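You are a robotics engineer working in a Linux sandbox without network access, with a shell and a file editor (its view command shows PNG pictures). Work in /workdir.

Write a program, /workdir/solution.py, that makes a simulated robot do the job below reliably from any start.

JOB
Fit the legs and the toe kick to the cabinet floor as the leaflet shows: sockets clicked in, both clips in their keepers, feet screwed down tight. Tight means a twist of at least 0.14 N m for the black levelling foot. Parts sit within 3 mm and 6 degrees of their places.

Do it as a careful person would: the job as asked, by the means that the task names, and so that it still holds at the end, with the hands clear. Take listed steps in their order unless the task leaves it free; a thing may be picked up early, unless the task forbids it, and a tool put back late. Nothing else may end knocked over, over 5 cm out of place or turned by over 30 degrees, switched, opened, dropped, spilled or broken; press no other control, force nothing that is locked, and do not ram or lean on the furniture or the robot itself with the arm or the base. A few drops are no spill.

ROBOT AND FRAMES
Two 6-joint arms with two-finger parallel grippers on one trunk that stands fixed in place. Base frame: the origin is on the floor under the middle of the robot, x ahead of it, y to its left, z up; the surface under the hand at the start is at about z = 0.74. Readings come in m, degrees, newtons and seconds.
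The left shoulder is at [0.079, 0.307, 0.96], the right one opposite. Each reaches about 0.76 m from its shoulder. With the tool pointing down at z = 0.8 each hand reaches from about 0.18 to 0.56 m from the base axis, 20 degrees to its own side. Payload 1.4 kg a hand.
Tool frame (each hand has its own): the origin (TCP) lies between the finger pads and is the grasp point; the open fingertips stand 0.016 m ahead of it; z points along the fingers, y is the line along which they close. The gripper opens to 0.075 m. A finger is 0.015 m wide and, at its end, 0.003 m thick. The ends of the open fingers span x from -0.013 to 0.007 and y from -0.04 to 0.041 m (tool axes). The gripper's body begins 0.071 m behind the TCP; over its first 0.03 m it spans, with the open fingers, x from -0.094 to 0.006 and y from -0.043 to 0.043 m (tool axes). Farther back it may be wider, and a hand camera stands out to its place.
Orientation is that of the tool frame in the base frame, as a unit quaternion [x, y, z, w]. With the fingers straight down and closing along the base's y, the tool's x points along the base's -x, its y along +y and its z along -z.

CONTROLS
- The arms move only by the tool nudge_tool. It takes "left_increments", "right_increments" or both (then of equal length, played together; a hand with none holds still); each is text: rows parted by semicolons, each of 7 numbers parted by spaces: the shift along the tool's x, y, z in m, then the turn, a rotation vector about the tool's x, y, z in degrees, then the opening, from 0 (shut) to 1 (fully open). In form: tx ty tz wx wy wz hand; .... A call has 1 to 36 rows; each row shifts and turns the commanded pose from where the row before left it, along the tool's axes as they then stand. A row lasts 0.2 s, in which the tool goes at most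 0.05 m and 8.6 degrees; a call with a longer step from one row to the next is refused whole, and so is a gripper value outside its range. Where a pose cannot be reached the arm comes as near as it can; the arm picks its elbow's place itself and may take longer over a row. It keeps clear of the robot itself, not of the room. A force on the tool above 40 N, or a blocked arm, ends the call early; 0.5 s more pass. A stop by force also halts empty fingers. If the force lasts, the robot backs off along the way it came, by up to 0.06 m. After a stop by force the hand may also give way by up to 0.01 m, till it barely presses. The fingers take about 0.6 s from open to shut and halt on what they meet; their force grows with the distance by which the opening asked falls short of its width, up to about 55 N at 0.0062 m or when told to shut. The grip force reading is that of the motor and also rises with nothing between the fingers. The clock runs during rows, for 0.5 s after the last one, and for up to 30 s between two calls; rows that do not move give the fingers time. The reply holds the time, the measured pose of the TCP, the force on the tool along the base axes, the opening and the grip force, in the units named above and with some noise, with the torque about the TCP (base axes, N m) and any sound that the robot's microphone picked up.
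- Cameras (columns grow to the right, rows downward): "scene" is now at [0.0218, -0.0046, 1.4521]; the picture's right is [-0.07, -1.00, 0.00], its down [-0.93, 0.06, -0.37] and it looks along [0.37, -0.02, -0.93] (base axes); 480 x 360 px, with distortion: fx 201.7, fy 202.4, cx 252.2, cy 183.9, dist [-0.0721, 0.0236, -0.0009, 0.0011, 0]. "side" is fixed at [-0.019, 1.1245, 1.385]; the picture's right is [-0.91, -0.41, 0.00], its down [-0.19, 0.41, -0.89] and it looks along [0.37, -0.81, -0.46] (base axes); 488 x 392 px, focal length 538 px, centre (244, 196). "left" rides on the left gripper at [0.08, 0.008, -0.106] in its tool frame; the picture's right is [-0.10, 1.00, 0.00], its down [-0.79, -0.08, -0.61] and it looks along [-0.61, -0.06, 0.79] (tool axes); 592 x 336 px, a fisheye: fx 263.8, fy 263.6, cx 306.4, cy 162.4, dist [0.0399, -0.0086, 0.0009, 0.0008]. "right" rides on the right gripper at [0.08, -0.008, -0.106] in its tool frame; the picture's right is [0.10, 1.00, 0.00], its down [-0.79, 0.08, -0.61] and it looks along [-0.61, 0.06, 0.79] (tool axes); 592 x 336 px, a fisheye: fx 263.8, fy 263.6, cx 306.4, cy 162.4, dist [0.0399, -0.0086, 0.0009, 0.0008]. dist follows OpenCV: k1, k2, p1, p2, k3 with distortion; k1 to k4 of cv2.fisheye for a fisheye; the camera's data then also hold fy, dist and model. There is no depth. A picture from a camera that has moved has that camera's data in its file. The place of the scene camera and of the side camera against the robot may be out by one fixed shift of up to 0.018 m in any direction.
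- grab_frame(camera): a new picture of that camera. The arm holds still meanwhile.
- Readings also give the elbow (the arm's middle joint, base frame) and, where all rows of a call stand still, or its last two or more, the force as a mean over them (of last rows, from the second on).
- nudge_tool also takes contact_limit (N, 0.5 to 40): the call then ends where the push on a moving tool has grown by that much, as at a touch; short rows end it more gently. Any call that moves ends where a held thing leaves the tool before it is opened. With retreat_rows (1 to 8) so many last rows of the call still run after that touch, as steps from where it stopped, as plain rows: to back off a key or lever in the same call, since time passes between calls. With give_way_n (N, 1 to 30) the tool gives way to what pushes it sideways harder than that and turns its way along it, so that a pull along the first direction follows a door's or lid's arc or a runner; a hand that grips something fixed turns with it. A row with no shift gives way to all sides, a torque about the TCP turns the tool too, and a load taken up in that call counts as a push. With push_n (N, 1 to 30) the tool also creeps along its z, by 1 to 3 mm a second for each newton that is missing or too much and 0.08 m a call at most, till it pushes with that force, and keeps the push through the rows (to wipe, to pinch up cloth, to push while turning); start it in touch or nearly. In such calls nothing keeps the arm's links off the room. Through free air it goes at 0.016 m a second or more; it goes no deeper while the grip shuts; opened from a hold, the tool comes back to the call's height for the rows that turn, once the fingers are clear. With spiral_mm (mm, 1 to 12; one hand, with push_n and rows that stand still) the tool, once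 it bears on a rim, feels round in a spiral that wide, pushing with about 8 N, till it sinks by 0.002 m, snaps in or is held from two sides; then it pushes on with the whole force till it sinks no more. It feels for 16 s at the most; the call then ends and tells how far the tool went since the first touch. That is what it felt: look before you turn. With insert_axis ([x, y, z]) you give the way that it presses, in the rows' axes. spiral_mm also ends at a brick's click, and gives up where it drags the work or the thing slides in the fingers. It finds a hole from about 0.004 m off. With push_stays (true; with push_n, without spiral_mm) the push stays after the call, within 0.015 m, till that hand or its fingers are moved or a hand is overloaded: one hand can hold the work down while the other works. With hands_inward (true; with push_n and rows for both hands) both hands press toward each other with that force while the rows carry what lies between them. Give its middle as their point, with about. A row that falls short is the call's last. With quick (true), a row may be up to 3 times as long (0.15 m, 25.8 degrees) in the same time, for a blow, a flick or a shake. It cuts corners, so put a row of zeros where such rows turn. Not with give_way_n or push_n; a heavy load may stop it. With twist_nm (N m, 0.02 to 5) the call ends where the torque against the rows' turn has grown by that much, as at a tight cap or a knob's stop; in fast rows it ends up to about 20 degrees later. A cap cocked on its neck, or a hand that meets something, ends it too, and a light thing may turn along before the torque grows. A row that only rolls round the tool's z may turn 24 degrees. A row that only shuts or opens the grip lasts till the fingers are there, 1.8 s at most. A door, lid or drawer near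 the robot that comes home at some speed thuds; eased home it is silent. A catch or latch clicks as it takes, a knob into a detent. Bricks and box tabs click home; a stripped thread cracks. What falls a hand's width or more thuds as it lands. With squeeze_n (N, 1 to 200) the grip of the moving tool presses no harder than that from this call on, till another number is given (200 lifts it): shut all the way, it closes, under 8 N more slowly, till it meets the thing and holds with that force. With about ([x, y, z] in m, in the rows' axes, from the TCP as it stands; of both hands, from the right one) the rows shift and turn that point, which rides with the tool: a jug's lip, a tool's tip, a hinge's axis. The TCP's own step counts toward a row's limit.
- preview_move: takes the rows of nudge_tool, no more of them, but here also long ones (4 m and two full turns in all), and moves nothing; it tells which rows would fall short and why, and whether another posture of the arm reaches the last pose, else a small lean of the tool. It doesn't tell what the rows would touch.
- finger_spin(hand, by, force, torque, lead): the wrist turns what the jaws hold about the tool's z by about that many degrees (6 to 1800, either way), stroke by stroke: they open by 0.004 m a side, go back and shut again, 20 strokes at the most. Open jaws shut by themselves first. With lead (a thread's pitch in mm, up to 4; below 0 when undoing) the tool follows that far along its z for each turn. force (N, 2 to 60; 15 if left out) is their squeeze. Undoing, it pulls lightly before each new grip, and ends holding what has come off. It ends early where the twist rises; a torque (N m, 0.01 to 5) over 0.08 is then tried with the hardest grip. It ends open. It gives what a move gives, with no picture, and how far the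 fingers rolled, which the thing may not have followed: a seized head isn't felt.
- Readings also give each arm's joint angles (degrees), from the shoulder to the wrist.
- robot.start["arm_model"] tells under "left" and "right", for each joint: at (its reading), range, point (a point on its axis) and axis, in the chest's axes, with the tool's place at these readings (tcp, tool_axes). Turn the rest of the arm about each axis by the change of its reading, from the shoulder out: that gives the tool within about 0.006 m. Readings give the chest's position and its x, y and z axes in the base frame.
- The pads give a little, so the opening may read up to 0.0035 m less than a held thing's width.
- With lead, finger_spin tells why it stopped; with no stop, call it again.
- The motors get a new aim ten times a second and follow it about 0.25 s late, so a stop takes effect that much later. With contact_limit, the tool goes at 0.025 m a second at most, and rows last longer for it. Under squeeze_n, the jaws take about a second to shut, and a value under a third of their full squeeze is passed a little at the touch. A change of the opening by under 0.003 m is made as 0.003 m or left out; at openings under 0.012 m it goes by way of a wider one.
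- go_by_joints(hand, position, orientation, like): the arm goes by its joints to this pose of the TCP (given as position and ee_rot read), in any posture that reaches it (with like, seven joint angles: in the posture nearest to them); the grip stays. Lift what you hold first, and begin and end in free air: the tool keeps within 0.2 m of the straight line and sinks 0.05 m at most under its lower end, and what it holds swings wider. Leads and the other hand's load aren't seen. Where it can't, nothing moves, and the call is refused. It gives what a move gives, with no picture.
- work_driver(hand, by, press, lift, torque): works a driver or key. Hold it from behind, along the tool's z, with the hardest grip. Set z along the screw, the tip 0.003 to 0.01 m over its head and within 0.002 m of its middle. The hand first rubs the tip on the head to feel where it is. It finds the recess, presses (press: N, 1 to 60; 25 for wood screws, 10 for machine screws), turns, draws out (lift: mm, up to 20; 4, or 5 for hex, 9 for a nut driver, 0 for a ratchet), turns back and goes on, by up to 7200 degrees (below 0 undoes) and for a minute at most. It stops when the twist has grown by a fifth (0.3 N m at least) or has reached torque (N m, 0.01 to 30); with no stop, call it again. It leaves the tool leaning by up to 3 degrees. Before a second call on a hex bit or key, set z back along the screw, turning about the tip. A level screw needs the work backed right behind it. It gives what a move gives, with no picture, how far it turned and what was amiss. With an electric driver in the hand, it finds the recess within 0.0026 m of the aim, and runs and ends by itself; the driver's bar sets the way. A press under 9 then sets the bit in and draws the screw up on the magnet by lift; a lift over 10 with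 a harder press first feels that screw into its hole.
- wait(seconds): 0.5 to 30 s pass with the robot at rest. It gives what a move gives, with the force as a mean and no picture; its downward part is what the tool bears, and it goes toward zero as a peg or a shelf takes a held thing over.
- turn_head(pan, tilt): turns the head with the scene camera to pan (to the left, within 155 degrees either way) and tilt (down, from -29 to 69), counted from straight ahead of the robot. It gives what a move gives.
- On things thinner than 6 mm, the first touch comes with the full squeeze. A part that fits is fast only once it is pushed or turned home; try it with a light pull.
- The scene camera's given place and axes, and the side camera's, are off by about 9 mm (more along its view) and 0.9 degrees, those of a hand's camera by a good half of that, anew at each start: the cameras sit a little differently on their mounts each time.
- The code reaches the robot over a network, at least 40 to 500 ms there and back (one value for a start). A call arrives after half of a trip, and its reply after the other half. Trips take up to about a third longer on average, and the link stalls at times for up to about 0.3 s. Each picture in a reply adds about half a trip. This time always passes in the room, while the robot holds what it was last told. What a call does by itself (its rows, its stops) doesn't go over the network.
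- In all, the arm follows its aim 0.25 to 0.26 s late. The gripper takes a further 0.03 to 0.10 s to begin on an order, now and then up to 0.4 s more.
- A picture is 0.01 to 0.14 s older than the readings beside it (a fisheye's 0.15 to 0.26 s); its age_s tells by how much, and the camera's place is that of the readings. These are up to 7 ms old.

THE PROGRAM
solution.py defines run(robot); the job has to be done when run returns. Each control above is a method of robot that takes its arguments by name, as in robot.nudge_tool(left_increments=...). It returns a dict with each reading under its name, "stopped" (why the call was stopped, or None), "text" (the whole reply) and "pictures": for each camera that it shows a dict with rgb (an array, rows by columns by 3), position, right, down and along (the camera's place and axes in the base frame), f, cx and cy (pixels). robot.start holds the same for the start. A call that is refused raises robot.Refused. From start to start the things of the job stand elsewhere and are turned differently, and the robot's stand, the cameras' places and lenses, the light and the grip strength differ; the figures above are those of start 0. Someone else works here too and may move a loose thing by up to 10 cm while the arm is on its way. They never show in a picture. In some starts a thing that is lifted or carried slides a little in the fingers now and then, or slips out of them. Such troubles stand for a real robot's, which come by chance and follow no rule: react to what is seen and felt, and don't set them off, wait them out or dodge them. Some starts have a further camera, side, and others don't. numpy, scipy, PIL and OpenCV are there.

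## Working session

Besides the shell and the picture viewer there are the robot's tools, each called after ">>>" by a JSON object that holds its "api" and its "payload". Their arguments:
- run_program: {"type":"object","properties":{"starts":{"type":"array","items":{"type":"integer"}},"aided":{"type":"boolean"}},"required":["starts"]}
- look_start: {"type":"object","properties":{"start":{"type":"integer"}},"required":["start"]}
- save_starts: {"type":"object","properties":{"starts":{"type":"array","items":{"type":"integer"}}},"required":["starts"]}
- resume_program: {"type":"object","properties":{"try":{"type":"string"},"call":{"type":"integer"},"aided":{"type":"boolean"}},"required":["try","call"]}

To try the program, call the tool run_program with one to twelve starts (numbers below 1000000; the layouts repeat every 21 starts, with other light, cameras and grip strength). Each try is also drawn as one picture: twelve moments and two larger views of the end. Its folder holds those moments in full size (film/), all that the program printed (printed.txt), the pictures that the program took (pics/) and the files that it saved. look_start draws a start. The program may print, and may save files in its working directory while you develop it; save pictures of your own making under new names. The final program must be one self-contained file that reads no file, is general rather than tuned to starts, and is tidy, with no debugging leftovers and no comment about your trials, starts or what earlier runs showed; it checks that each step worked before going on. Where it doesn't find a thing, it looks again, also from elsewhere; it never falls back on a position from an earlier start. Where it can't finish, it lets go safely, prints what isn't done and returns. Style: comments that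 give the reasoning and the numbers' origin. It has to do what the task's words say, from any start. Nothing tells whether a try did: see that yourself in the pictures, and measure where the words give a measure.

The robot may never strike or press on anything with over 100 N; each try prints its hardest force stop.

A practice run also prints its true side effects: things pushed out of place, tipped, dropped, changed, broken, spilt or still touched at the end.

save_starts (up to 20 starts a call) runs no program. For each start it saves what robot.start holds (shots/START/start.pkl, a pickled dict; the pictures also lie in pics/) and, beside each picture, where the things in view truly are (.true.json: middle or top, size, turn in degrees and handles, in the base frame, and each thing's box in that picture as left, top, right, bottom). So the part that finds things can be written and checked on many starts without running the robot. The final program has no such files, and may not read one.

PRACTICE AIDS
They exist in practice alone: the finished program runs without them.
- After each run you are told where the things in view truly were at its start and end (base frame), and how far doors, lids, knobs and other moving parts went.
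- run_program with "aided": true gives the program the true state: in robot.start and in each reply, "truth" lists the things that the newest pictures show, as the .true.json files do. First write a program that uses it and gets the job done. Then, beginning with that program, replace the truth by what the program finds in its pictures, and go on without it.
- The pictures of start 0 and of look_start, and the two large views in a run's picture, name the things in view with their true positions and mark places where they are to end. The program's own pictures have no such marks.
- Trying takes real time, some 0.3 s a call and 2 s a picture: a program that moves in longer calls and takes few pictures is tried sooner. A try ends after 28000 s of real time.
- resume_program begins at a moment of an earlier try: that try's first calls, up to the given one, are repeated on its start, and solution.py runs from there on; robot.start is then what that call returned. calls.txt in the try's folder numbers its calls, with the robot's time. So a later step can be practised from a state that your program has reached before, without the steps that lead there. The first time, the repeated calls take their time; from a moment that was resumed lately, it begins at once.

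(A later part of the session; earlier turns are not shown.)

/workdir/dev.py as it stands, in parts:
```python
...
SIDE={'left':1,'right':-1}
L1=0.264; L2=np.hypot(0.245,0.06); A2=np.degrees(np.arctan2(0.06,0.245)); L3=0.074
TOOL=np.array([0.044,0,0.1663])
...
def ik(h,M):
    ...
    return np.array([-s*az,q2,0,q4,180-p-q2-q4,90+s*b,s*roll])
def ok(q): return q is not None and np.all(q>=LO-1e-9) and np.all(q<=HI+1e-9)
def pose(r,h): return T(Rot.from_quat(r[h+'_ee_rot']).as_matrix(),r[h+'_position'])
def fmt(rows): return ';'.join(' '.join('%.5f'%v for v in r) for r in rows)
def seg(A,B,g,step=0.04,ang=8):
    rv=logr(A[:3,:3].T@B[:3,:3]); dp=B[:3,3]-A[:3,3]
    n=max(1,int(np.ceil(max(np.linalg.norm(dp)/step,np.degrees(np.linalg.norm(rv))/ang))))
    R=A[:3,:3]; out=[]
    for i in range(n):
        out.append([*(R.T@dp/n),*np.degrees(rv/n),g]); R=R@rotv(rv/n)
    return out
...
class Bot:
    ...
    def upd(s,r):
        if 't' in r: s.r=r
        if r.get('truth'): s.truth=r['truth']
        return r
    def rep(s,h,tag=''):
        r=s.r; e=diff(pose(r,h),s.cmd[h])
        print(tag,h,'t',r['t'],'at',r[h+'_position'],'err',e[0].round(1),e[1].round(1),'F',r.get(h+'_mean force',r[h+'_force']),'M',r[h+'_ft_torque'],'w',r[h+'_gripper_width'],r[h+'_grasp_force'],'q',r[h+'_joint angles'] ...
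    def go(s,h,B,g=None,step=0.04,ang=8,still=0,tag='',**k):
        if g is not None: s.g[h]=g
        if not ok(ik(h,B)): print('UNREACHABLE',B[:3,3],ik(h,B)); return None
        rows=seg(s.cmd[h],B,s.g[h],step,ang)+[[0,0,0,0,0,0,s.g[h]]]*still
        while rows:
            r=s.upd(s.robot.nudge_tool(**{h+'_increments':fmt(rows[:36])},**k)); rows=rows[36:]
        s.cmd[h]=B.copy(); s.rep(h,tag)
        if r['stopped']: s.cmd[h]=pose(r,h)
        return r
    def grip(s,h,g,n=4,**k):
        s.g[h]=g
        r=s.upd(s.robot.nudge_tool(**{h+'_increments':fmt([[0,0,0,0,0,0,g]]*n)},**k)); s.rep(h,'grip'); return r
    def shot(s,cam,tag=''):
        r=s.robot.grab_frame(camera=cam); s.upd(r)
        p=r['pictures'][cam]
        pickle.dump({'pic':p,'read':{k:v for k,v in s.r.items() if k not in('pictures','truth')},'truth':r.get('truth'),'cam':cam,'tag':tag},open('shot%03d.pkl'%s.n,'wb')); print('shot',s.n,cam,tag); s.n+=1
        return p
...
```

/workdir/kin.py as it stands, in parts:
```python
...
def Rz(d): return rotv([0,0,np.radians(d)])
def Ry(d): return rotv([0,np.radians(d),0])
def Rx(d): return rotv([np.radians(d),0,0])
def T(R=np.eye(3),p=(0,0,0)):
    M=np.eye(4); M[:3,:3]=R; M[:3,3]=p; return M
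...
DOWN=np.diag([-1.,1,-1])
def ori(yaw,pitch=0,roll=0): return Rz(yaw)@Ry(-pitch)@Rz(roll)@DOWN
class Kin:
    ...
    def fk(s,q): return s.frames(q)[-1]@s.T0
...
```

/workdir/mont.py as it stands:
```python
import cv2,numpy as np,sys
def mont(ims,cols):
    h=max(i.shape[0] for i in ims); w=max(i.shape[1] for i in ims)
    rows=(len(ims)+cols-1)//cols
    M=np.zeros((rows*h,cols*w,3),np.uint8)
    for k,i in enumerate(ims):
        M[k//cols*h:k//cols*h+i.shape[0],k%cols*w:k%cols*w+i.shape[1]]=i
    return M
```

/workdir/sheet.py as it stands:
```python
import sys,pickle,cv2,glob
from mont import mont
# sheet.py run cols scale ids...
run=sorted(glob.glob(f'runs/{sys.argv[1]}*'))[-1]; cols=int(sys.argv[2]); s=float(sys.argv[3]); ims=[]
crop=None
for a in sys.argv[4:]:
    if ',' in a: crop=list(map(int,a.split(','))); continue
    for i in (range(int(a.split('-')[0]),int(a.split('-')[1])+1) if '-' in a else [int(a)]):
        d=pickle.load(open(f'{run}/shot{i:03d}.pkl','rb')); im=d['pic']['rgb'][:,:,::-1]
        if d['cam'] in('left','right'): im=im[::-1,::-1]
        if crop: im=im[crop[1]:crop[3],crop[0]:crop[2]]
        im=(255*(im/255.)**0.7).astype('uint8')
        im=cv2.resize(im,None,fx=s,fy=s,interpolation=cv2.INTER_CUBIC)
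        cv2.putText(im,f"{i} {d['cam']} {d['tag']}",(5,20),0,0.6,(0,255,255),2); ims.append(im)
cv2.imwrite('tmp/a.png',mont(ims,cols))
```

```bash
cd /workdir; cut -c1-230 runs/004_start0/printed.txt | head -42; python3 sheet.py 004 3 1.05 0-9 10-14
```

```text
 right t 3.4 at [0.4784, -0.3347, 0.8931] err [-1.6  0.3  1.1] [ 0.2  0.2 -0.6] F [-3.08, 0.42, -0.6] M [-0.01, 0.04, -0.02] w 0.075 0.0 q [1.2, 34.9, 0.0, 78.7, 66.6, 89.8, -88.1] stop None []
shot 0 right socket over
 right t 5.3 at [0.4795, -0.3351, 0.8237] err [-0.5 -0.1  1.7] [ 0.2  0.1 -0.6] F [-0.09, 0.14, 1.12] M [0.03, 0.06, -0.04] w 0.075 0.0 q [1.1, 39.6, 0.0, 87.3, 53.1, 89.8, -88.2] stop None []
shot 1 right socket near
 right t 7.7 at [0.48, -0.3349, 0.7742] err [0.  0.1 2.2] [ 0.2  0.1 -0.6] F [-0.35, 0.2, 1.44] M [0.01, 0.06, -0.05] w 0.075 0.0 q [1.2, 44.9, 0.0, 90.6, 44.6, 89.8, -88.2] stop None []
shot 2 right socket at
grip right t 9.6 at [0.4792, -0.3351, 0.7737] err [-0.8 -0.1  1.7] [ 0.2 -0.  -0.6] F [1.06, 0.6, 3.86] M [0.07, 0.09, -0.05] w 0.0417 55.1 q [1.2, 44.7, 0.0, 91.0, 44.2, 89.8, -88.2] stop None []
shot 3 right socket shut
   TRUTH {'name': 'black leg socket', 'centre': [0.481, -0.335, 0.76], 'size': [0.07, 0.044, 0.033], 'yaw': -89.0, 'tilt': 1, 'foot_top_z': [0.743, 0.776]}
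 right t 12.3 at [0.4796, -0.3352, 0.9197] err [-0.4 -0.2 -2.3] [ 0.2 -0.1 -0.5] F [0.43, 0.38, -1.88] M [-0.01, -0.05, -0.02] w 0.0417 54.4 q [1.1, 34.2, 0.0, 73.8, 72.0, 89.8, -88.3] stop None []
shot 4 right socket lifted
   TRUTH {'name': 'black leg socket', 'centre': [0.481, -0.335, 0.904], 'size': [0.07, 0.044, 0.033], 'yaw': -89.0, 'tilt': 1, 'foot_top_z': [0.887, 0.921]}
UNREACHABLE [ 0.36 -0.03  1.02] None
shot 5 right socket own
   TRUTH {'name': 'black leg socket', 'centre': [0.481, -0.335, 0.904], 'size': [0.07, 0.044, 0.033], 'yaw': -89.0, 'tilt': 1, 'foot_top_z': [0.887, 0.921]}
UNREACHABLE [ 0.36 -0.03  1.02] None
 left t 16.0 at [0.352, -0.0238, 1.0622] err [-3.5  0.8 -1.4] [-0.2  0.8  0.2] F [-1.83, 0.98, -0.84] M [0.04, 0.03, 0.0] w 0.075 0.0 q [47.2, 6.5, 0.0, 87.6, 41.3, 87.7, -1.3] stop None []
shot 6 left socket other
   TRUTH {'name': 'black leg socket', 'centre': [0.481, -0.335, 0.905], 'size': [0.07, 0.044, 0.033], 'yaw': -89.0, 'tilt': 1, 'foot_top_z': [0.888, 0.921]}
UNREACHABLE [ 0.36 -0.03  1.02] [ 38.1278  49.1889   0.      24.1413 106.6698  90.      38.1278]
 left t 17.4 at [0.3522, -0.0238, 1.0622] err [-3.3  0.8 -1.4] [-0.2  0.8  0.2] F [-1.46, 1.43, -0.8] M [0.0, 0.04, 0.0] w 0.075 0.1 q [47.2, 6.5, 0.0, 87.6, 41.3, 87.7, -1.3] stop None []
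shot 7 left socket other
   TRUTH {'name': 'black leg socket', 'centre': [0.482, -0.335, 0.905], 'size': [0.07, 0.044, 0.033], 'yaw': -89.0, 'tilt': 1, 'foot_top_z': [0.888, 0.922]}
UNREACHABLE [ 0.36 -0.03  1.02] [35.8093 34.6645  0.     49.8463 95.4892 90.     80.8093]
 left t 18.7 at [0.3522, -0.0239, 1.0622] err [-3.3  0.7 -1.4] [-0.2  0.8  0.2] F [-1.27, 1.34, -0.71] M [0.03, 0.05, -0.01] w 0.075 0.0 q [47.2, 6.6, 0.0, 87.6, 41.3, 87.7, -1.3] stop None []
shot 8 left socket other
   TRUTH {'name': 'black leg socket', 'centre': [0.482, -0.335, 0.905], 'size': [0.07, 0.044, 0.033], 'yaw': -89.0, 'tilt': 1, 'foot_top_z': [0.888, 0.922]}
 right t 21.1 at [0.3761, -0.0873, 0.9999] err [ 16.1 -57.3 -20.1] [-10.5   2.8   6. ] F [6.9, -4.4, -1.0] M [0.32, 0.23, 0.25] w 0.0414 53.6 q [33.0, 1.0, 0.0, 103.4, 40.5, 83.2, -18.0] stop None ['right hand out of reach, approa
shot 9 left socket other
   TRUTH {'name': 'black leg socket', 'centre': [0.382, -0.07, 0.995], 'size': [0.07, 0.044, 0.033], 'yaw': -122.0, 'tilt': 40, 'foot_top_z': [0.959, 1.032]}
 left t 23.8 at [0.3024, 0.3463, 0.9998] err [ 2.4 -3.7 -0.2] [-0.5 -0.9  0.7] F [-2.3, -0.5, -1.0] M [-0.03, -0.04, 0.07] w 0.075 0.0 q [-9.7, 3.3, 0.0, 96.5, 79.4, 89.3, -9.0] stop None []
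 right t 26.4 at [0.5233, -0.3704, 0.9046] err [ 43.3 -35.4  12.6] [-4.5  1.1  3.6] F [-4.9, -0.9, -2.5] M [0.05, 0.0, -0.03] w 0.0414 54.4 q [-1.6, 46.8, 0.0, 56.9, 77.2, 94.6, -95.2] stop None []
 right t 29.4 at [0.5148, -0.3831, 0.7889] err [ 34.8 -48.1  14.9] [-5.1  2.5  4.9] F [-0.3, 0.9, 0.5] M [0.03, 0.04, -0.03] w 0.0414 53.9 q [-3.1, 52.1, 0.0, 74.4, 55.5, 95.3, -97.8] stop None []
grip right t 30.9 at [0.5161, -0.3841, 0.7888] err [ 36.1 -49.1  14.8] [-5.2  2.3  4.9] F [-2.43, 0.17, 0.91] M [0.04, 0.01, -0.03] w 0.0744 0.0 q [-3.2, 52.2, 0.0, 74.3, 55.2, 95.3, -98.0] stop None []
 right t 33.1 at [0.526, -0.3701, 0.9301] err [ 46.  -35.1   8.1] [-5.2  1.5  6.1] F [-0.2, -0.1, -0.9] M [0.04, -0.03, 0.06] w 0.0744 0.1 q [-1.4, 47.9, 0.0, 49.4, 83.8, 95.3, -97.4] stop None []
 right t 36.1 at [0.3504, -0.3961, 1.0197] err [ 50.4 -46.1  19.7] [-5.4  1.9  7.6] F [2.5, -1.0, 1.3] M [-0.01, -0.03, 0.04] w 0.0744 0.1 q [-12.4, 17.4, 0.0, 75.9, 87.0, 95.7, -19.9] stop None []
 left t 37.9 at [0.2983, 0.2328, 0.9266] err [-0.7 -1.2  1.6] [-0.5  0.3 -0.6] F [-0.04, -0.54, 0.85] M [-0.03, 0.02, -0.04] w 0.075 0.0 q [13.1, 5.5, 0.0, 111.1, 63.6, 89.4, 12.5] stop None []
shot 10 left leg over
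 left t 39.8 at [0.2981, 0.2329, 0.8559] err [-0.9 -1.1  0.9] [-0.5  0.3 -0.5] F [-0.14, 0.08, 0.81] M [-0.01, 0.03, -0.05] w 0.075 0.1 q [13.1, 11.1, 0.0, 121.9, 47.2, 89.5, 12.6] stop None []
shot 11 left leg near
 left t 42.2 at [0.2983, 0.2331, 0.8058] err [-0.7 -0.9  0.8] [-0.3  0.2 -0.5] F [-0.07, 0.15, 1.07] M [0.01, 0.01, -0.03] w 0.075 0.0 q [13.2, 17.7, 0.0, 127.1, 35.3, 89.7, 12.7] stop None []
shot 12 left leg at
```

View /workdir/tmp/a.png

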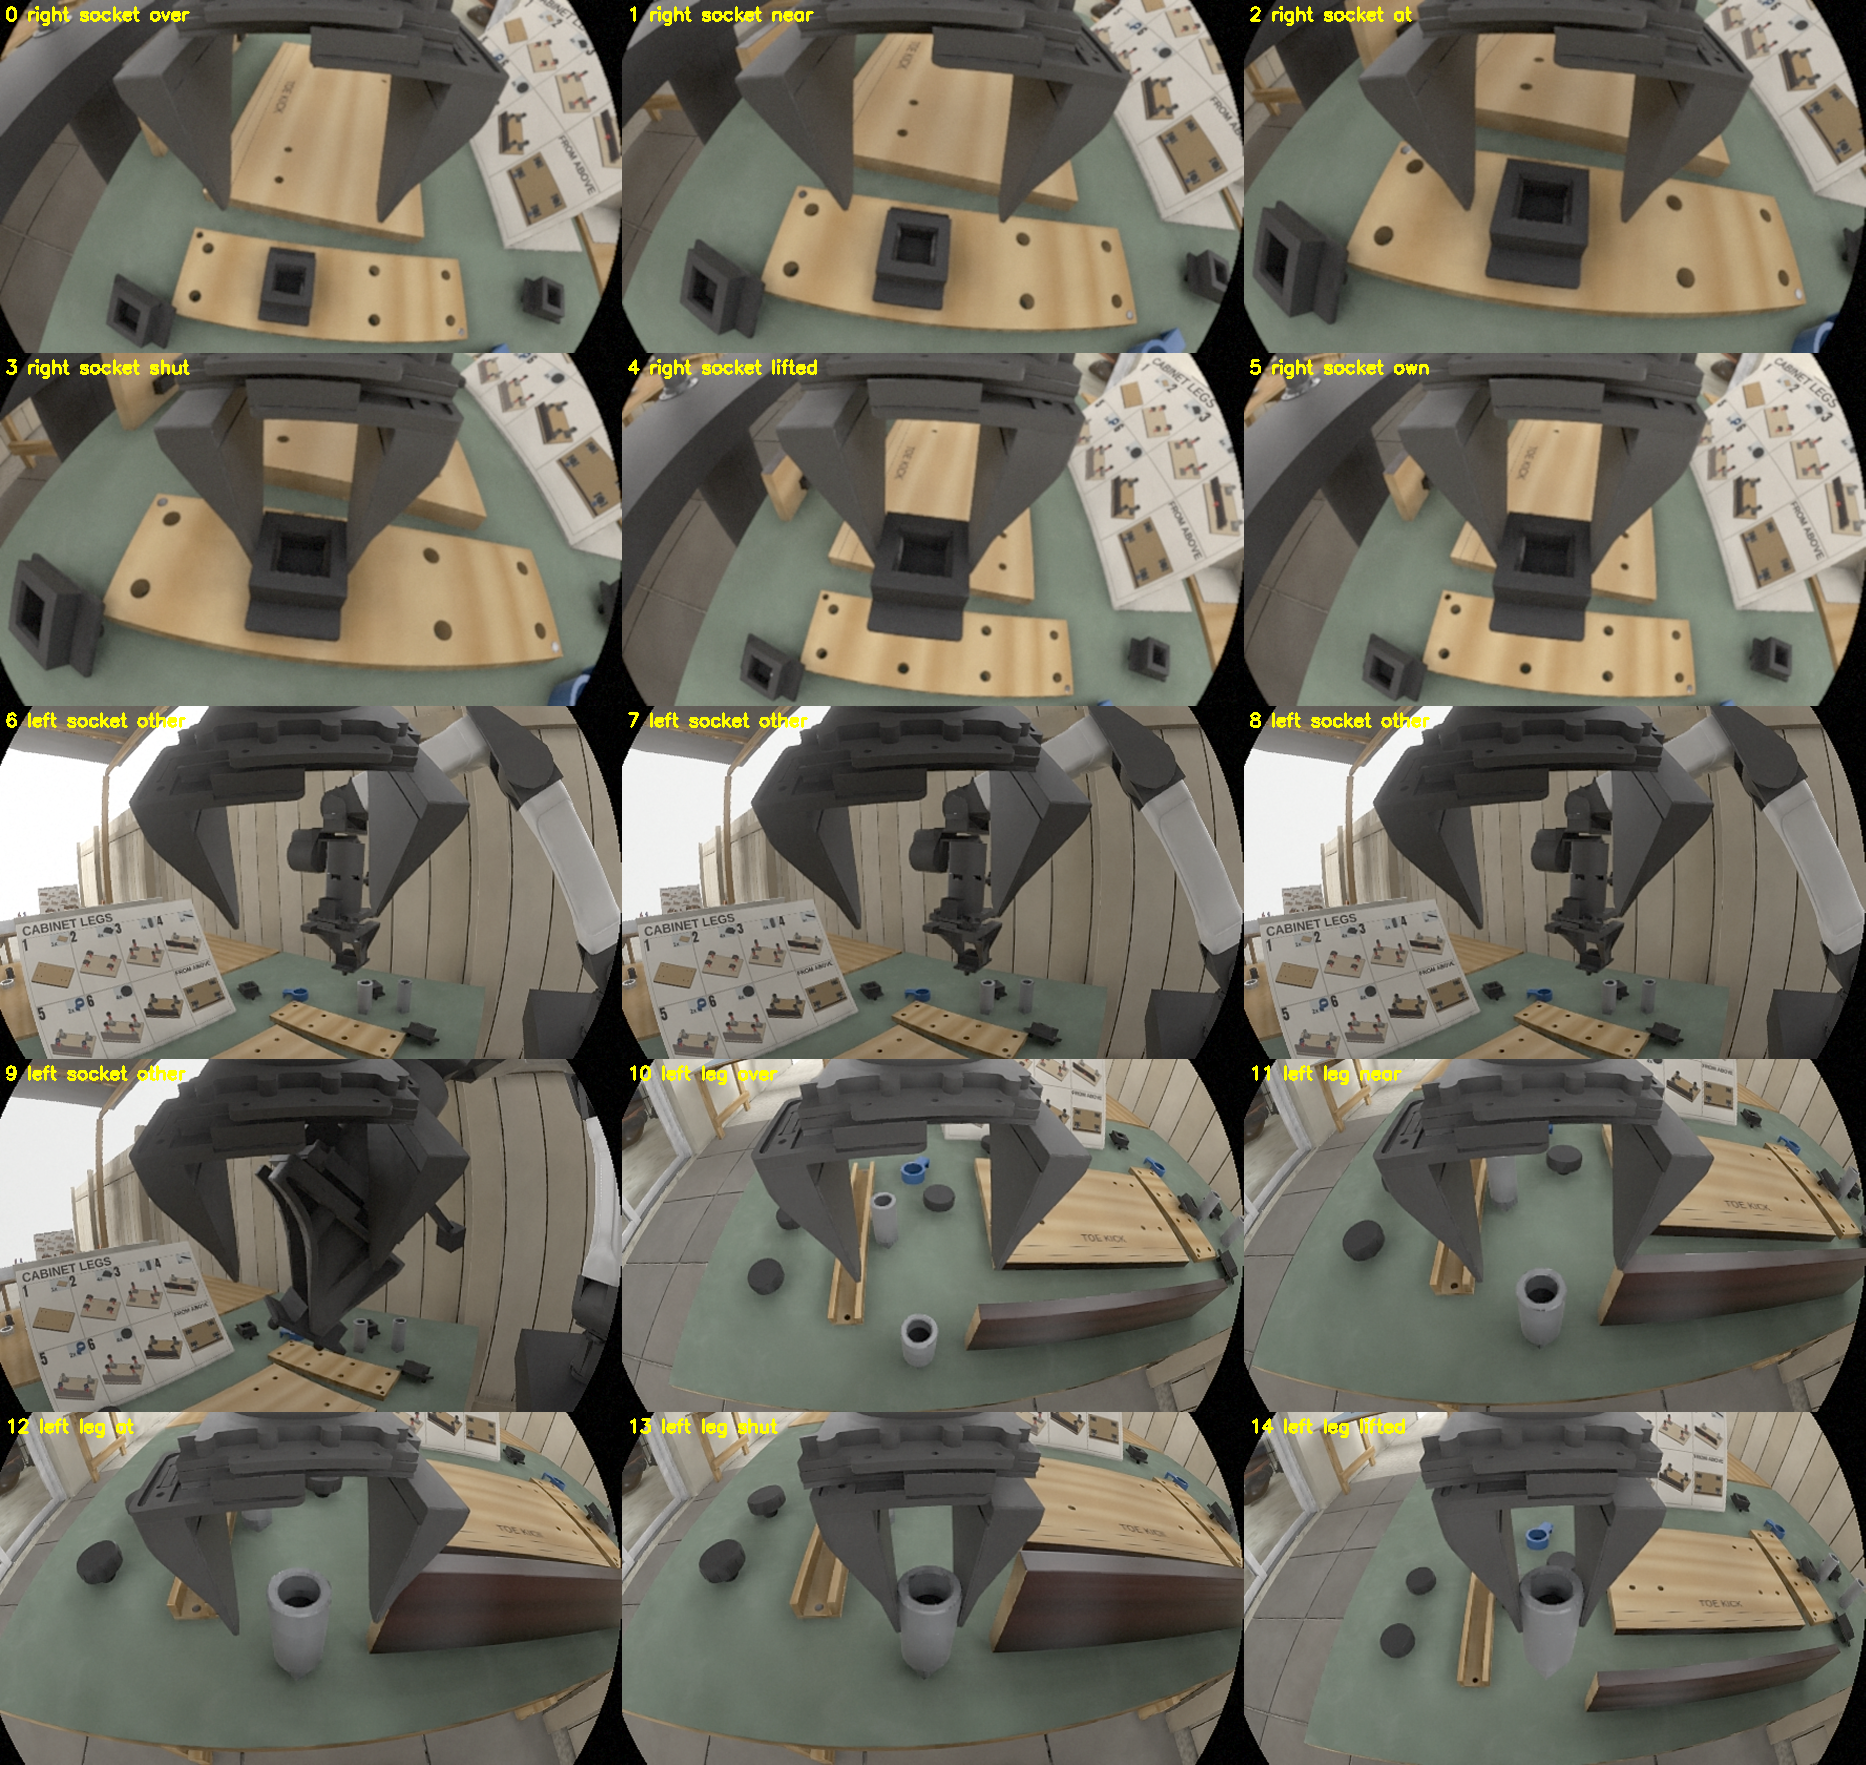

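```bash
cd /workdir; cat > solution.py <<'E'
import sys; sys.path.insert(0,'/workdir')
from dev import *
def at(R,P,tool): return T(R,np.array(P)-R@np.array(tool))
def run(robot):
    b=Bot(robot)
    def tr(name,near):
        c=[t for t in b.truth if name in t['name']]
        if c:
            t=min(c,key=lambda t:np.linalg.norm(np.array(t['centre'])-near)); print('   TRUTH',t)
    def show(h,o,name):
        s=SIDE[h]
        P=np.array([0.40,0.03*s,0.98])
        b.go(h,T(ori(-35*s,0,0),P),still=2)
        b.shot(h,name+' own'); tr(name,P)
        for roll in (0,45,90):
            b.go(h,T(ori(-35*s,0,-roll*s),P),still=2)
            b.go(o,at(ori(55*s,80,0),P+[0,0,-0.02],[0.045,0,0.06]),still=2)
            b.shot(o,name+' other'); tr(name,P)
        b.go(h,T(ori(-35*s,30,0),P),still=2)
        b.shot(o,name+' other'); tr(name,P)
        b.go(o,T(ori(0),[0.3,-0.35*s,0.98]))
    def pick(h,name,P,R,back=True):
        P=np.array(P)
        b.go(h,T(R,P+[0,0,0.12]),g=1,still=2)
        b.go(h,T(R,P),step=0.015,still=2); b.shot(h,name+' at')
        b.grip(h,0,5)
        b.go(h,T(R,P+[0,0,0.15]),step=0.02,still=2)
        show(h,'left' if h=='right' else 'right',name)
        b.go(h,T(R,P+[0,0,0.12])); b.go(h,T(R,P+[0,0,0.002]),step=0.01); b.grip(h,1); b.go(h,T(R,P+[0,0,0.15]),step=0.02)
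        b.go(h,T(ori(0),[0.3,0.35*SIDE[h],0.98]))
    pick('right','socket',[0.48,-0.335,0.772],ori(0,0,90))
    pick('left','leg',[0.299,0.234,0.805],ori(0,0,0))
    pick('left','foot',[0.396,0.426,0.765],ori(20,0,0))
    pick('left','clip',[0.616,0.228,0.758],ori(-10,25,-20))
E
python3 - <<'E'
from dev import *
def at(R,P,tool): return T(R,np.array(P)-R@np.array(tool))
s=-1;P=np.array([0.40,0.03*s,0.98])
for roll in (0,45,90): print(ik('right',T(ori(-35*s,0,-roll*s),P)))
print(ik('left',at(ori(55*s,80,0),P+[0,0,-0.02],[0.045,0,0.06])))
print(ik('left',at(ori(70*s,60,0),P+[0,0,-0.02],[0.045,0,0.06])))
print(ik('left',at(ori(70*s,80,0),P+[0,0,-0.02],[0.045,0,0.06])))
E
```

```text
None
None
[ 44.1953  41.4      0.      48.0684  90.5316  90.     -80.8047]
[ 35.9167  -9.0624   0.     141.2789 -31.6478  71.2176  -3.4379]
[ 33.07     2.9255   0.     107.6892  15.2242  58.6448 -20.5972]
[ 26.662   -2.8414   0.     134.8279 -28.3589  47.4779  -9.3055]
```

```bash
cd /workdir; sed -i 's/P=np.array(\[0.40,0.03\*s,0.98\])/P=np.array([0.36,0.05*s,0.93])/; s/ori(55\*s,80,0)/ori(60*s,62,0)/; s/\[0.045,0,0.06\]/[0.05,0,0.05]/' solution.py
python3 - <<'E'
from dev import *
def at(R,P,tool): return T(R,np.array(P)-R@np.array(tool))
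s=-1;P=np.array([0.36,0.05*s,0.93])
for roll in (0,45,90): print(ik('right',T(ori(-35*s,0,-roll*s),P)))
M=at(ori(60*s,62,0),P+[0,0,-0.02],[0.05,0,0.05]);print(ik('left',M),M[:3,3],M@[0.08,0,-0.106,1])
E
```

```text
[39.3194 37.8917  0.     65.4243 76.684  90.      4.3194]
[ 43.6361  35.3866   0.      69.4939  75.1194  90.     -36.3639]
[ 46.1523  28.3481   0.      80.4256  71.2263  90.     -78.8477]
[ 44.5217  -0.26     0.     125.8287  -6.6823  76.371   -7.4071] [ 0.3497 -0.0321  0.9776] [0.2841 0.0815 0.9567 1.    ]
```

>>> {"api": "run_program", "payload": {"starts": [0], "aided": true}}

```text
start 0: the program ran to its end; ended at 159 s after 96 calls; force stops 0; side effects: none; picture: runs/005_start0/film.png
truly, at the start (base frame, m): cabinet floor panel middle [0.513, -0.071, 0.749], turned -95.0 degrees; grey cabinet leg middle [0.465, 0.269, 0.779], turned -39.0 degrees; grey cabinet leg middle [0.299, 0.234, 0.779], turned -51.0 degrees; grey cabinet leg middle [0.421, -0.478, 0.779], turned -125.0 degrees; grey cabinet leg middle [0.5, -0.436, 0.779], turned -87.0 degrees; blue toe kick clip middle [0.622, 0.221, 0.75], turned 58.0 degrees; blue toe kick clip middle [0.68, -0.411, 0.75], turned 116.0 degrees; brown toe kick board middle [0.307, -0.008, 0.782], turned -93.0 degrees; black leg socket middle [0.352, -0.387, 0.756], turned -14.0 degrees; black levelling foot middle [0.396, 0.426, 0.755], turned -164.0 degrees; black leg socket middle [0.48, -0.335, 0.759], turned -90.0 degrees; black levelling foot middle [0.53, 0.19, 0.755], turned 26.0 degrees; black leg socket middle [0.52, -0.519, 0.756], turned -37.0 degrees; black levelling foot middle [0.507, 0.416, 0.755], turned 15.0 degrees; black leg socket middle [0.785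, -0.345, 0.756], turned 161.0 degrees; black levelling foot middle [0.698, 0.061, 0.755], turned 177.0 degrees
truly, at the end (base frame, m): cabinet floor panel middle [0.513, -0.071, 0.749], turned -95.0 degrees; grey cabinet leg middle [0.465, 0.269, 0.779], turned -39.0 degrees; grey cabinet leg middle [0.302, 0.248, 0.779], turned -47.0 degrees; grey cabinet leg middle [0.421, -0.478, 0.779], turned -125.0 degrees; grey cabinet leg middle [0.5, -0.436, 0.779], turned -87.0 degrees; blue toe kick clip middle [0.63, 0.219, 0.75], turned 53.0 degrees; blue toe kick clip middle [0.68, -0.411, 0.75], turned 116.0 degrees; brown toe kick board middle [0.307, -0.008, 0.782], turned -93.0 degrees; black leg socket middle [0.351, -0.392, 0.756], turned -5.0 degrees; black levelling foot middle [0.422, 0.439, 0.757], turned 162.0 degrees; black leg socket middle [0.313, -0.328, 0.756], turned -106.0 degrees; black levelling foot middle [0.53, 0.19, 0.755], turned 26.0 degrees; black leg socket middle [0.52, -0.519, 0.756], turned -37.0 degrees; black levelling foot middle [0.507, 0.416, 0.755], turned 15.0 degrees; black leg socket middle [0.785, -0.345, 0.756], turned 161.0 degrees; black levelling foot middle [0.698, 0.061, 0.755], turned 177.0 degrees
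, 89.9, -35.3] stop None []
 right t 136.8 at [0.0964, -0.0118, 0.9886] err [-253.3  -43.9   11. ] [ 0.6 17.9 51.7] F [0.44, 0.19, 0.77] M [-0.03, -0.01, -0.01] w 0.0747 0.0 q [58.0, -21.7, 0.0, 136.5, 23.9, 37.4, -22.6] stop None []
shot 21 right clip other
   TRUTH {'name': 'blue toe kick clip', 'centre': [0.628, 0.222, 0.75], 'size': [0.042, 0.064, 0.02], 'yaw': 51.0, 'tilt': 0, 'foot_top_z': [0.74, 0.76]}
 left t 139.2 at [0.3529, 0.0694, 0.9309] err [-7.1 19.4  0.9] [1.9 2.3 2.6] F [2.66, -2.08, 0.17] M [-0.01, 0.05, 0.04] w 0.0 42.4 q [44.7, 27.3, 0.0, 82.0, 73.6, 89.7, -77.6] stop None []
 right t 140.4 at [0.0964, -0.0119, 0.9884] err [-253.3  -44.    10.8] [ 0.6 18.  51.7] F [0.22, 0.16, 0.75] M [-0.01, -0.05, -0.01] w 0.0747 0.0 q [58.0, -21.7, 0.0, 136.6, 23.9, 37.4, -22.6] stop None []
shot 22 right clip other
   TRUTH {'name': 'blue toe kick clip', 'centre': [0.628, 0.222, 0.75], 'size': [0.042, 0.064, 0.02], 'yaw': 51.0, 'tilt': 0, 'foot_top_z': [0.74, 0.76]}
 left t 143.9 at [0.3518, 0.0677, 0.9296] err [-8.2 17.7 -0.4] [1.6 2.5 1.1] F [2.28, -1.98, 0.49] M [0.02, 0.01, 0.01] w 0.0 42.1 q [39.0, 8.2, 0.0, 108.7, 36.1, 92.2, 4.6] stop None []
shot 23 right clip other
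   TRUTH {'name': 'blue toe kick clip', 'centre': [0.628, 0.222, 0.75], 'size': [0.042, 0.064, 0.02], 'yaw': 51.0, 'tilt': 0, 'foot_top_z': [0.74, 0.76]}
 right t 146.8 at [0.364, -0.2832, 0.9457] err [ 64.   66.8 -34.3] [ 2.4 16.6 52.8] F [-1.4, -0.1, -1.4] M [0.04, 0.01, -0.01] w 0.0747 0.0 q [10.0, 29.0, 0.0, 80.4, 86.6, 92.3, -42.7] stop None []
 left t 149.0 at [0.6055, 0.253, 0.8784] err [-10.5  25.    0.4] [0.5 0.3 2.5] F [-5.0, 1.1, -1.1] M [-0.08, 0.0, 0.04] w 0.0 42.4 q [6.6, 53.6, 0.0, 50.9, 50.9, 90.1, -21.0] stop None []
 left t 152.0 at [0.5951, 0.2572, 0.7597] err [-20.9  29.2  -0.3] [1.1 2.4 2.2] F [-0.3, -0.8, 1.9] M [-0.02, 0.08, 0.07] w 0.0 42.2 q [6.3, 60.0, 0.0, 65.9, 31.6, 90.1, -21.6] stop None []
grip left t 153.9 at [0.5972, 0.2579, 0.7594] err [-18.8  29.9  -0.6] [1.  2.  2.2] F [-3.81, 0.2, 0.93] M [0.0, 0.0, 0.04] w 0.075 0.1 q [6.2, 60.2, 0.0, 65.6, 31.3, 90.0, -21.7] stop None []
 left t 156.1 at [0.6071, 0.2546, 0.9045] err [-8.9 26.6 -3.5] [0.9 1.  2. ] F [-1.1, 0.7, -0.8] M [-0.02, -0.01, -0.01] w 0.075 0.1 q [6.5, 55.9, 0.0, 40.5, 59.7, 90.1, -21.7] stop None []
 left t 158.5 at [0.2901, 0.3654, 0.9891] err [-9.9 15.4  9.1] [1.1 1.1 2.1] F [1.2, 0.1, 0.9] M [0.01, -0.01, 0.04] w 0.075 0.0 q [-12.9, 3.0, 0.0, 99.6, 78.2, 91.4, -10.8] stop None []
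```

```bash
cd /workdir; grep -v "stop None \[\]" runs/005_start0/printed.txt | grep stop | cut -c1-50,200-700| head -8; python3 sheet.py 005 3 1.0 2 3 4 8 9 10 14 15 16
```

```text
 left t 17.5 at [0.3384, -0.0002, 0.9585] err [-11 out of reach, approached as far as the arm can: row 11 (row 11: the arm would meet the other arm; short by 0.016 m and 3.0 degrees)']
 right t 18.4 at [0.3631, -0.0634, 0.9329] err [  ight hand out of reach, approached as far as the arm can: row 1 (row 1: the arm would meet the other arm; short by 0.0 m and 7.0 degrees)']
 right t 20.6 at [0.3632, -0.0635, 0.9329] err [  ht hand out of reach, approached as far as the arm can: row 1 (row 1: the arm would meet the other arm; short by 0.0 m and 8.0 degrees)']
 right t 23.1 at [0.3543, -0.0603, 0.9319] err [ -right hand out of reach, approached as far as the arm can: row 3 (row 3: the arm would meet the other arm; short by 0.0 m and 4.0 degrees)']
 right t 28.0 at [0.3755, -0.2913, 0.9398] err [-1['right hand out of reach, approached as far as the arm can: row 7 (row 7: joint 4 at its end (1 is at the shoulder); short by 0.028 m and 6.0 degrees)']
 right t 34.6 at [0.3757, -0.2943, 0.9402] err [-1e ['right hand out of reach, approached as far as the arm can: row 7 (row 7: joint 4 at its end (1 is at the shoulder); short by 0.011 m and 0.0 degrees)']
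 right t 35.6 at [0.363, -0.2874, 0.9468] err [ 63and out of reach, approached as far as the arm can: row 2 (row 2: joint 4 at its end (1 is at the shoulder); short by 0.016 m and 8.0 degrees)']
```

View /workdir/tmp/a.png

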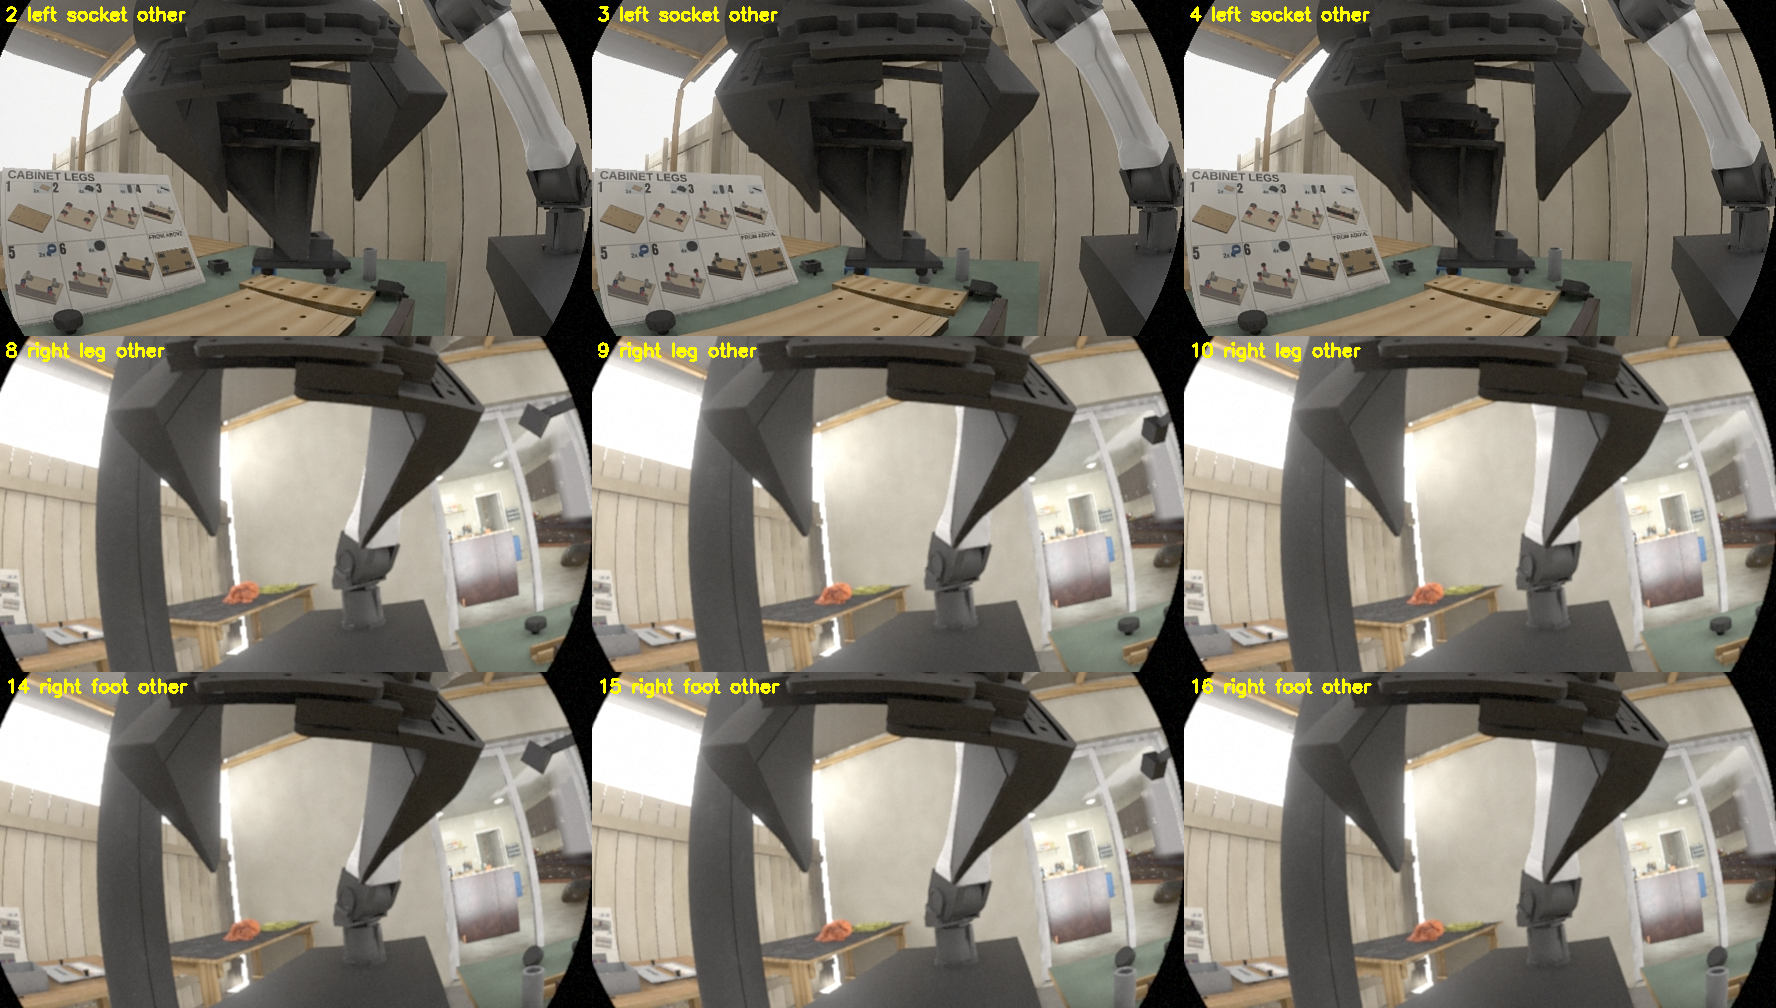

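```bash
cd /workdir; python3 - <<'E'
s=open('dev.py').read()
s=s.replace("def ok(q)","""def fk(h,q):
    s=SIDE[h]; az=-s*q[0]; p=180-q[1]-q[3]-q[4]; a=np.radians([q[1],q[1]+q[3]-A2,p])
    r=0.02+L1*np.sin(a[0])+L2*np.sin(a[1])+L3*np.sin(a[2]); z=L1*np.cos(a[0])+L2*np.cos(a[1])-L3*np.cos(a[2])
    R=Rz(az)@Ry(-p)@Rx(s*(q[5]-90))@Rz(s*q[6])@DOWN
    return T(R,Rz(az)@[r,0,z]+[0.06,0.3*s,0.96]+R@TOOL)
def ok(q)""")
s=s.replace("""        if r['stopped']: s.cmd[h]=pose(r,h)
        return r
""","""        if r['stopped'] or 'out of reach' in r['text']: s.cmd[h]=pose(r,h)
        return r
    def goj(s,h,B,g=None,still=0,tag=''):
        if g is not None: s.g[h]=g
        qb=ik(h,B)
        if not ok(qb): print('UNREACHABLE',B[:3,3],qb); return None
        qa=ik(h,s.cmd[h]); qa=np.array(s.r[h+'_joint angles']) if qa is None else qa
        n=max(1,int(np.abs(qb-qa).max()/6)); rows=[]; A=s.cmd[h]
        for i in range(1,n+1):
            M=fk(h,qa+(qb-qa)*i/n); rows+=seg(A,M,s.g[h],0.048,8.4); A=M
        rows+=[[0,0,0,0,0,0,s.g[h]]]*still
        s.cmd[h]=B.copy()
        while rows:
            r=s.upd(s.robot.nudge_tool(**{h+'_increments':fmt(rows[:36])})); rows=rows[36:]
            if r['stopped'] or 'out of reach' in r['text']: s.rep(h,tag); s.cmd[h]=pose(r,h); return r
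        s.rep(h,tag)
        return r
""")
open('dev.py','w').write(s)
E
python3 -c "
from dev import *
for h in SIDE: print(ik(h,fk(h,[10,20,0,80,50,70,30])))"
cat > solution.py <<'E'
import sys; sys.path.insert(0,'/workdir')
from dev import *
def at(R,P,tool): return T(R,np.array(P)-R@np.array(tool))
def run(robot):
    b=Bot(robot)
    def tr(name,near):
        c=[t for t in b.truth if name in t['name']]
        if c:
            t=min(c,key=lambda t:np.linalg.norm(np.array(t['centre'])-near)); print('   TRUTH',t)
    def pick(h,name,P,R,back=True):
        P=np.array(P)
        b.goj(h,T(R,P+[0,0,0.12]),g=1,still=2);b.shot(h,name+' over')
        b.go(h,T(R,P+[0,0,0.04]),step=0.015,still=2); b.shot(h,name+' near')
        b.go(h,T(R,P),step=0.015,still=2); b.shot(h,name+' at')
        b.grip(h,0,5)
        b.go(h,T(R,P+[0,0,0.15]),step=0.02,still=2); b.shot(h,name+' up'); tr(name,P)
        b.goj(h,T(ori(-30*SIDE[h],20),[0.5,0,0.82]),still=2); b.shot(h,name+' panel'); tr(name,[0.5,0,0.82])
        b.goj(h,T(R,P+[0,0,0.15])); b.go(h,T(R,P+[0,0,0.002]),step=0.01); b.grip(h,1); b.go(h,T(R,P+[0,0,0.15]),step=0.02)
        b.goj(h,T(ori(0),[0.3,0.35*SIDE[h],0.96]))
    # start 3
    pick('right','socket',[0.59,-0.235,0.768],ori(0,40,0))
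    pick('left','leg',[0.554,0.307,0.79],ori(0,45,0))
    pick('left','foot',[0.62,0.5,0.763],ori(20,42,0))
    pick('left','clip',[0.64,0.358,0.753],ori(10,38,0))
    b.goj('right',T(ori(15,0),[0.27,-0.09,0.93]),still=2); b.shot('right','board')
    b.go('right',T(ori(0,5),[0.26,-0.09,0.85]),still=2); b.shot('right','board')
    b.go('right',T(ori(0,-20),[0.25,-0.09,0.86]),still=2); b.shot('right','board')
    b.go('right',T(ori(60,0),[0.25,-0.13,0.86]),still=2); b.shot('right','board')
    b.goj('right',T(ori(0),[0.3,-0.3,0.95]),still=2)
    for i,(p,R) in enumerate([([0.6,-0.08,0.93],ori(20,45)),([0.66,-0.08,0.89],ori(15,50)),([0.66,0.0,0.89],ori(25,55))]):
        b.goj('right',T(R,p),still=2); b.shot('right','leaflet')
E
```

```text
[10. 20.  0. 80. 50. 70. 30.]
[10. 20.  0. 80. 50. 70. 30.]
```

>>> {"api": "run_program", "payload": {"starts": [3], "aided": true}}

```text
start 3: the program ran to its end; ended at 146 s after 79 calls; force stops 0; side effects: none; picture: runs/006_start3/film.png
truly, at the start (base frame, m): cabinet floor panel middle [0.46, 0.04, 0.749], turned -90.0 degrees; grey cabinet leg middle [0.554, 0.307, 0.779], turned 77.0 degrees; grey cabinet leg middle [0.638, 0.191, 0.779], turned -94.0 degrees; grey cabinet leg middle [0.382, -0.33, 0.779], turned -45.0 degrees; grey cabinet leg middle [0.525, -0.431, 0.779], turned 146.0 degrees; blue toe kick clip middle [0.649, 0.358, 0.75], turned -92.0 degrees; blue toe kick clip middle [0.502, -0.347, 0.75], turned 95.0 degrees; brown toe kick board middle [0.256, 0.048, 0.782], turned 82.0 degrees; black leg socket middle [0.288, -0.215, 0.756], turned 146.0 degrees; black levelling foot middle [0.269, 0.315, 0.755], turned 24.0 degrees; black leg socket middle [0.716, -0.294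, 0.756], turned 66.0 degrees; black levelling foot middle [0.437, 0.541, 0.755], turned 172.0 degrees; black leg socket middle [0.51, -0.235, 0.759], turned -90.0 degrees; black levelling foot middle [0.62, 0.5, 0.755], turned 180.0 degrees; black leg socket middle [0.59, -0.235, 0.759], turned -90.0 degrees; black levelling foot middle [0.375, 0.312, 0.755], turned -97.0 degrees
truly, at the end (base frame, m): cabinet floor panel middle [0.46, 0.04, 0.749], turned -90.0 degrees; grey cabinet leg middle [0.553, 0.309, 0.779], turned 78.0 degrees; grey cabinet leg middle [0.638, 0.191, 0.779], turned -94.0 degrees; grey cabinet leg middle [0.382, -0.33, 0.779], turned -45.0 degrees; grey cabinet leg middle [0.525, -0.431, 0.779], turned 146.0 degrees; blue toe kick clip middle [0.657, 0.362, 0.75], turned -78.0 degrees; blue toe kick clip middle [0.502, -0.347, 0.75], turned 95.0 degrees; brown toe kick board middle [0.256, 0.048, 0.782], turned 82.0 degrees; black leg socket middle [0.288, -0.215, 0.756], turned 146.0 degrees; black levelling foot middle [0.269, 0.315, 0.755], turned 24.0 degrees; black leg socket middle [0.716, -0.294, 0.756], turned 66.0 degrees; black levelling foot middle [0.437, 0.541, 0.755], turned 172.0 degrees; black leg socket middle [0.51, -0.235, 0.759], turned -90.0 degrees; black levelling foot middle [0.616, 0.505, 0.755], turned -179.0 degrees; black leg socket middle [0.591, -0.234, 0.759], turned -89.0 degrees; black levelling foot middle [0.375, 0.312, 0.755], turned -97.0 degrees
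7, 4.4] stop None []
 left t 116.9 at [0.6386, 0.3566, 0.7576] err [-1.4 -1.4  2.6] [-0.6  0.3  0.2] F [-0.5, -0.4, 1.3] M [-0.03, 0.04, 0.02] w 0.0188 50.9 q [-5.1, 59.5, 0.0, 72.4, 10.5, 92.7, 4.4] stop None []
grip left t 118.8 at [0.6383, 0.3565, 0.7557] err [-1.7 -1.5  0.7] [-0.4  0.3  0.2] F [-0.14, -0.24, 0.73] M [0.01, 0.06, 0.02] w 0.0751 0.2 q [-5.1, 59.6, 0.0, 72.7, 10.1, 92.7, 4.3] stop None []
 left t 121.1 at [0.6446, 0.3563, 0.9025] err [ 4.6 -1.7 -0.5] [-0.3 -1.   0.2] F [-0.2, 0.3, -1.2] M [-0.05, -0.08, 0.04] w 0.0751 0.0 q [-5.0, 49.1, 0.0, 58.3, 33.9, 92.8, 4.2] stop None []
 left t 124.2 at [0.3034, 0.3522, 0.9602] err [3.4 2.2 0.2] [ 0.6 -0.6  0.7] F [2.8, -1.3, 0.8] M [-0.02, 0.0, 0.04] w 0.0751 0.0 q [-10.1, 3.9, 0.0, 105.0, 70.4, 90.5, -9.4] stop None []
 right t 127.0 at [0.2681, -0.0903, 0.9332] err [-1.9 -0.3  3.2] [0.  0.6 0.6] F [-2.37, -1.44, -0.47] M [-0.01, 0.05, 0.03] w 0.0751 0.0 q [41.3, 14.7, 0.0, 98.8, 66.9, 89.6, 25.7] stop None []
shot 20 right board
 right t 128.9 at [0.2585, -0.0885, 0.8516] err [-1.5  1.5  1.6] [0.3 0.8 0.7] F [0.53, 0.51, 0.22] M [0.01, 0.04, 0.02] w 0.0751 0.1 q [42.5, 14.6, 0.0, 117.8, 44.3, 92.6, 41.8] stop None []
shot 21 right board
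 right t 131.2 at [0.2522, -0.0901, 0.8593] err [ 2.2 -0.1 -0.7] [-0.2 -0.9 -0.3] F [-2.27, -1.21, 0.37] M [-0.04, -0.04, -0.05] w 0.0751 0.1 q [36.1, 30.0, 0.0, 100.9, 64.8, 79.0, 34.9] stop None []
shot 22 right board
 right t 134.2 at [0.2478, -0.129, 0.8606] err [-2.2  1.   0.6] [-0.2  0.8 -0.5] F [1.94, 1.41, -0.54] M [0.04, 0.02, -0.04] w 0.0751 0.0 q [44.6, 12.3, 0.0, 119.3, 49.1, 89.5, -14.9] stop None []
shot 23 right board
 right t 138.3 at [0.3008, -0.3, 0.9502] err [0.8 0.  0.2] [-0.1  0.2  0.5] F [-0.24, -0.06, -1.11] M [-0.04, -0.04, 0.01] w 0.0751 0.0 q [0.2, 3.4, 0.0, 107.9, 68.9, 90.1, -0.2] stop None []
 right t 142.3 at [0.5977, -0.0785, 0.9333] err [-2.3  1.5  3.3] [-0.1  0.4  0.6] F [-2.73, -0.92, -0.1] M [0.03, 0.05, 0.05] w 0.0751 0.0 q [22.7, 41.0, 0.0, 68.3, 26.2, 91.4, 1.4] stop None []
shot 24 right leaflet
 right t 144.1 at [0.6561, -0.0801, 0.8927] err [-3.9 -0.1  2.7] [-0.4  0.5  0.6] F [-4.76, -1.77, -0.22] M [0.0, 0.08, 0.05] w 0.0751 0.1 q [21.1, 53.5, 0.0, 58.1, 19.1, 94.3, 3.4] stop None []
shot 25 right leaflet
 right t 145.9 at [0.6584, -0.0017, 0.8934] err [-1.6 -1.7  3.4] [-0.   0.6 -0.5] F [-5.46, -2.03, -0.02] M [-0.05, 0.03, -0.01] w 0.0751 0.1 q [26.8, 59.5, 0.0, 50.0, 16.0, 91.7, 1.5] stop None []
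shot 26 right leaflet
```

```bash
cd /workdir; python3 sheet.py 006 4 2.2 190,100,410,336 1-4 6-9 11-14 16-19
```

```text
(no output)
```

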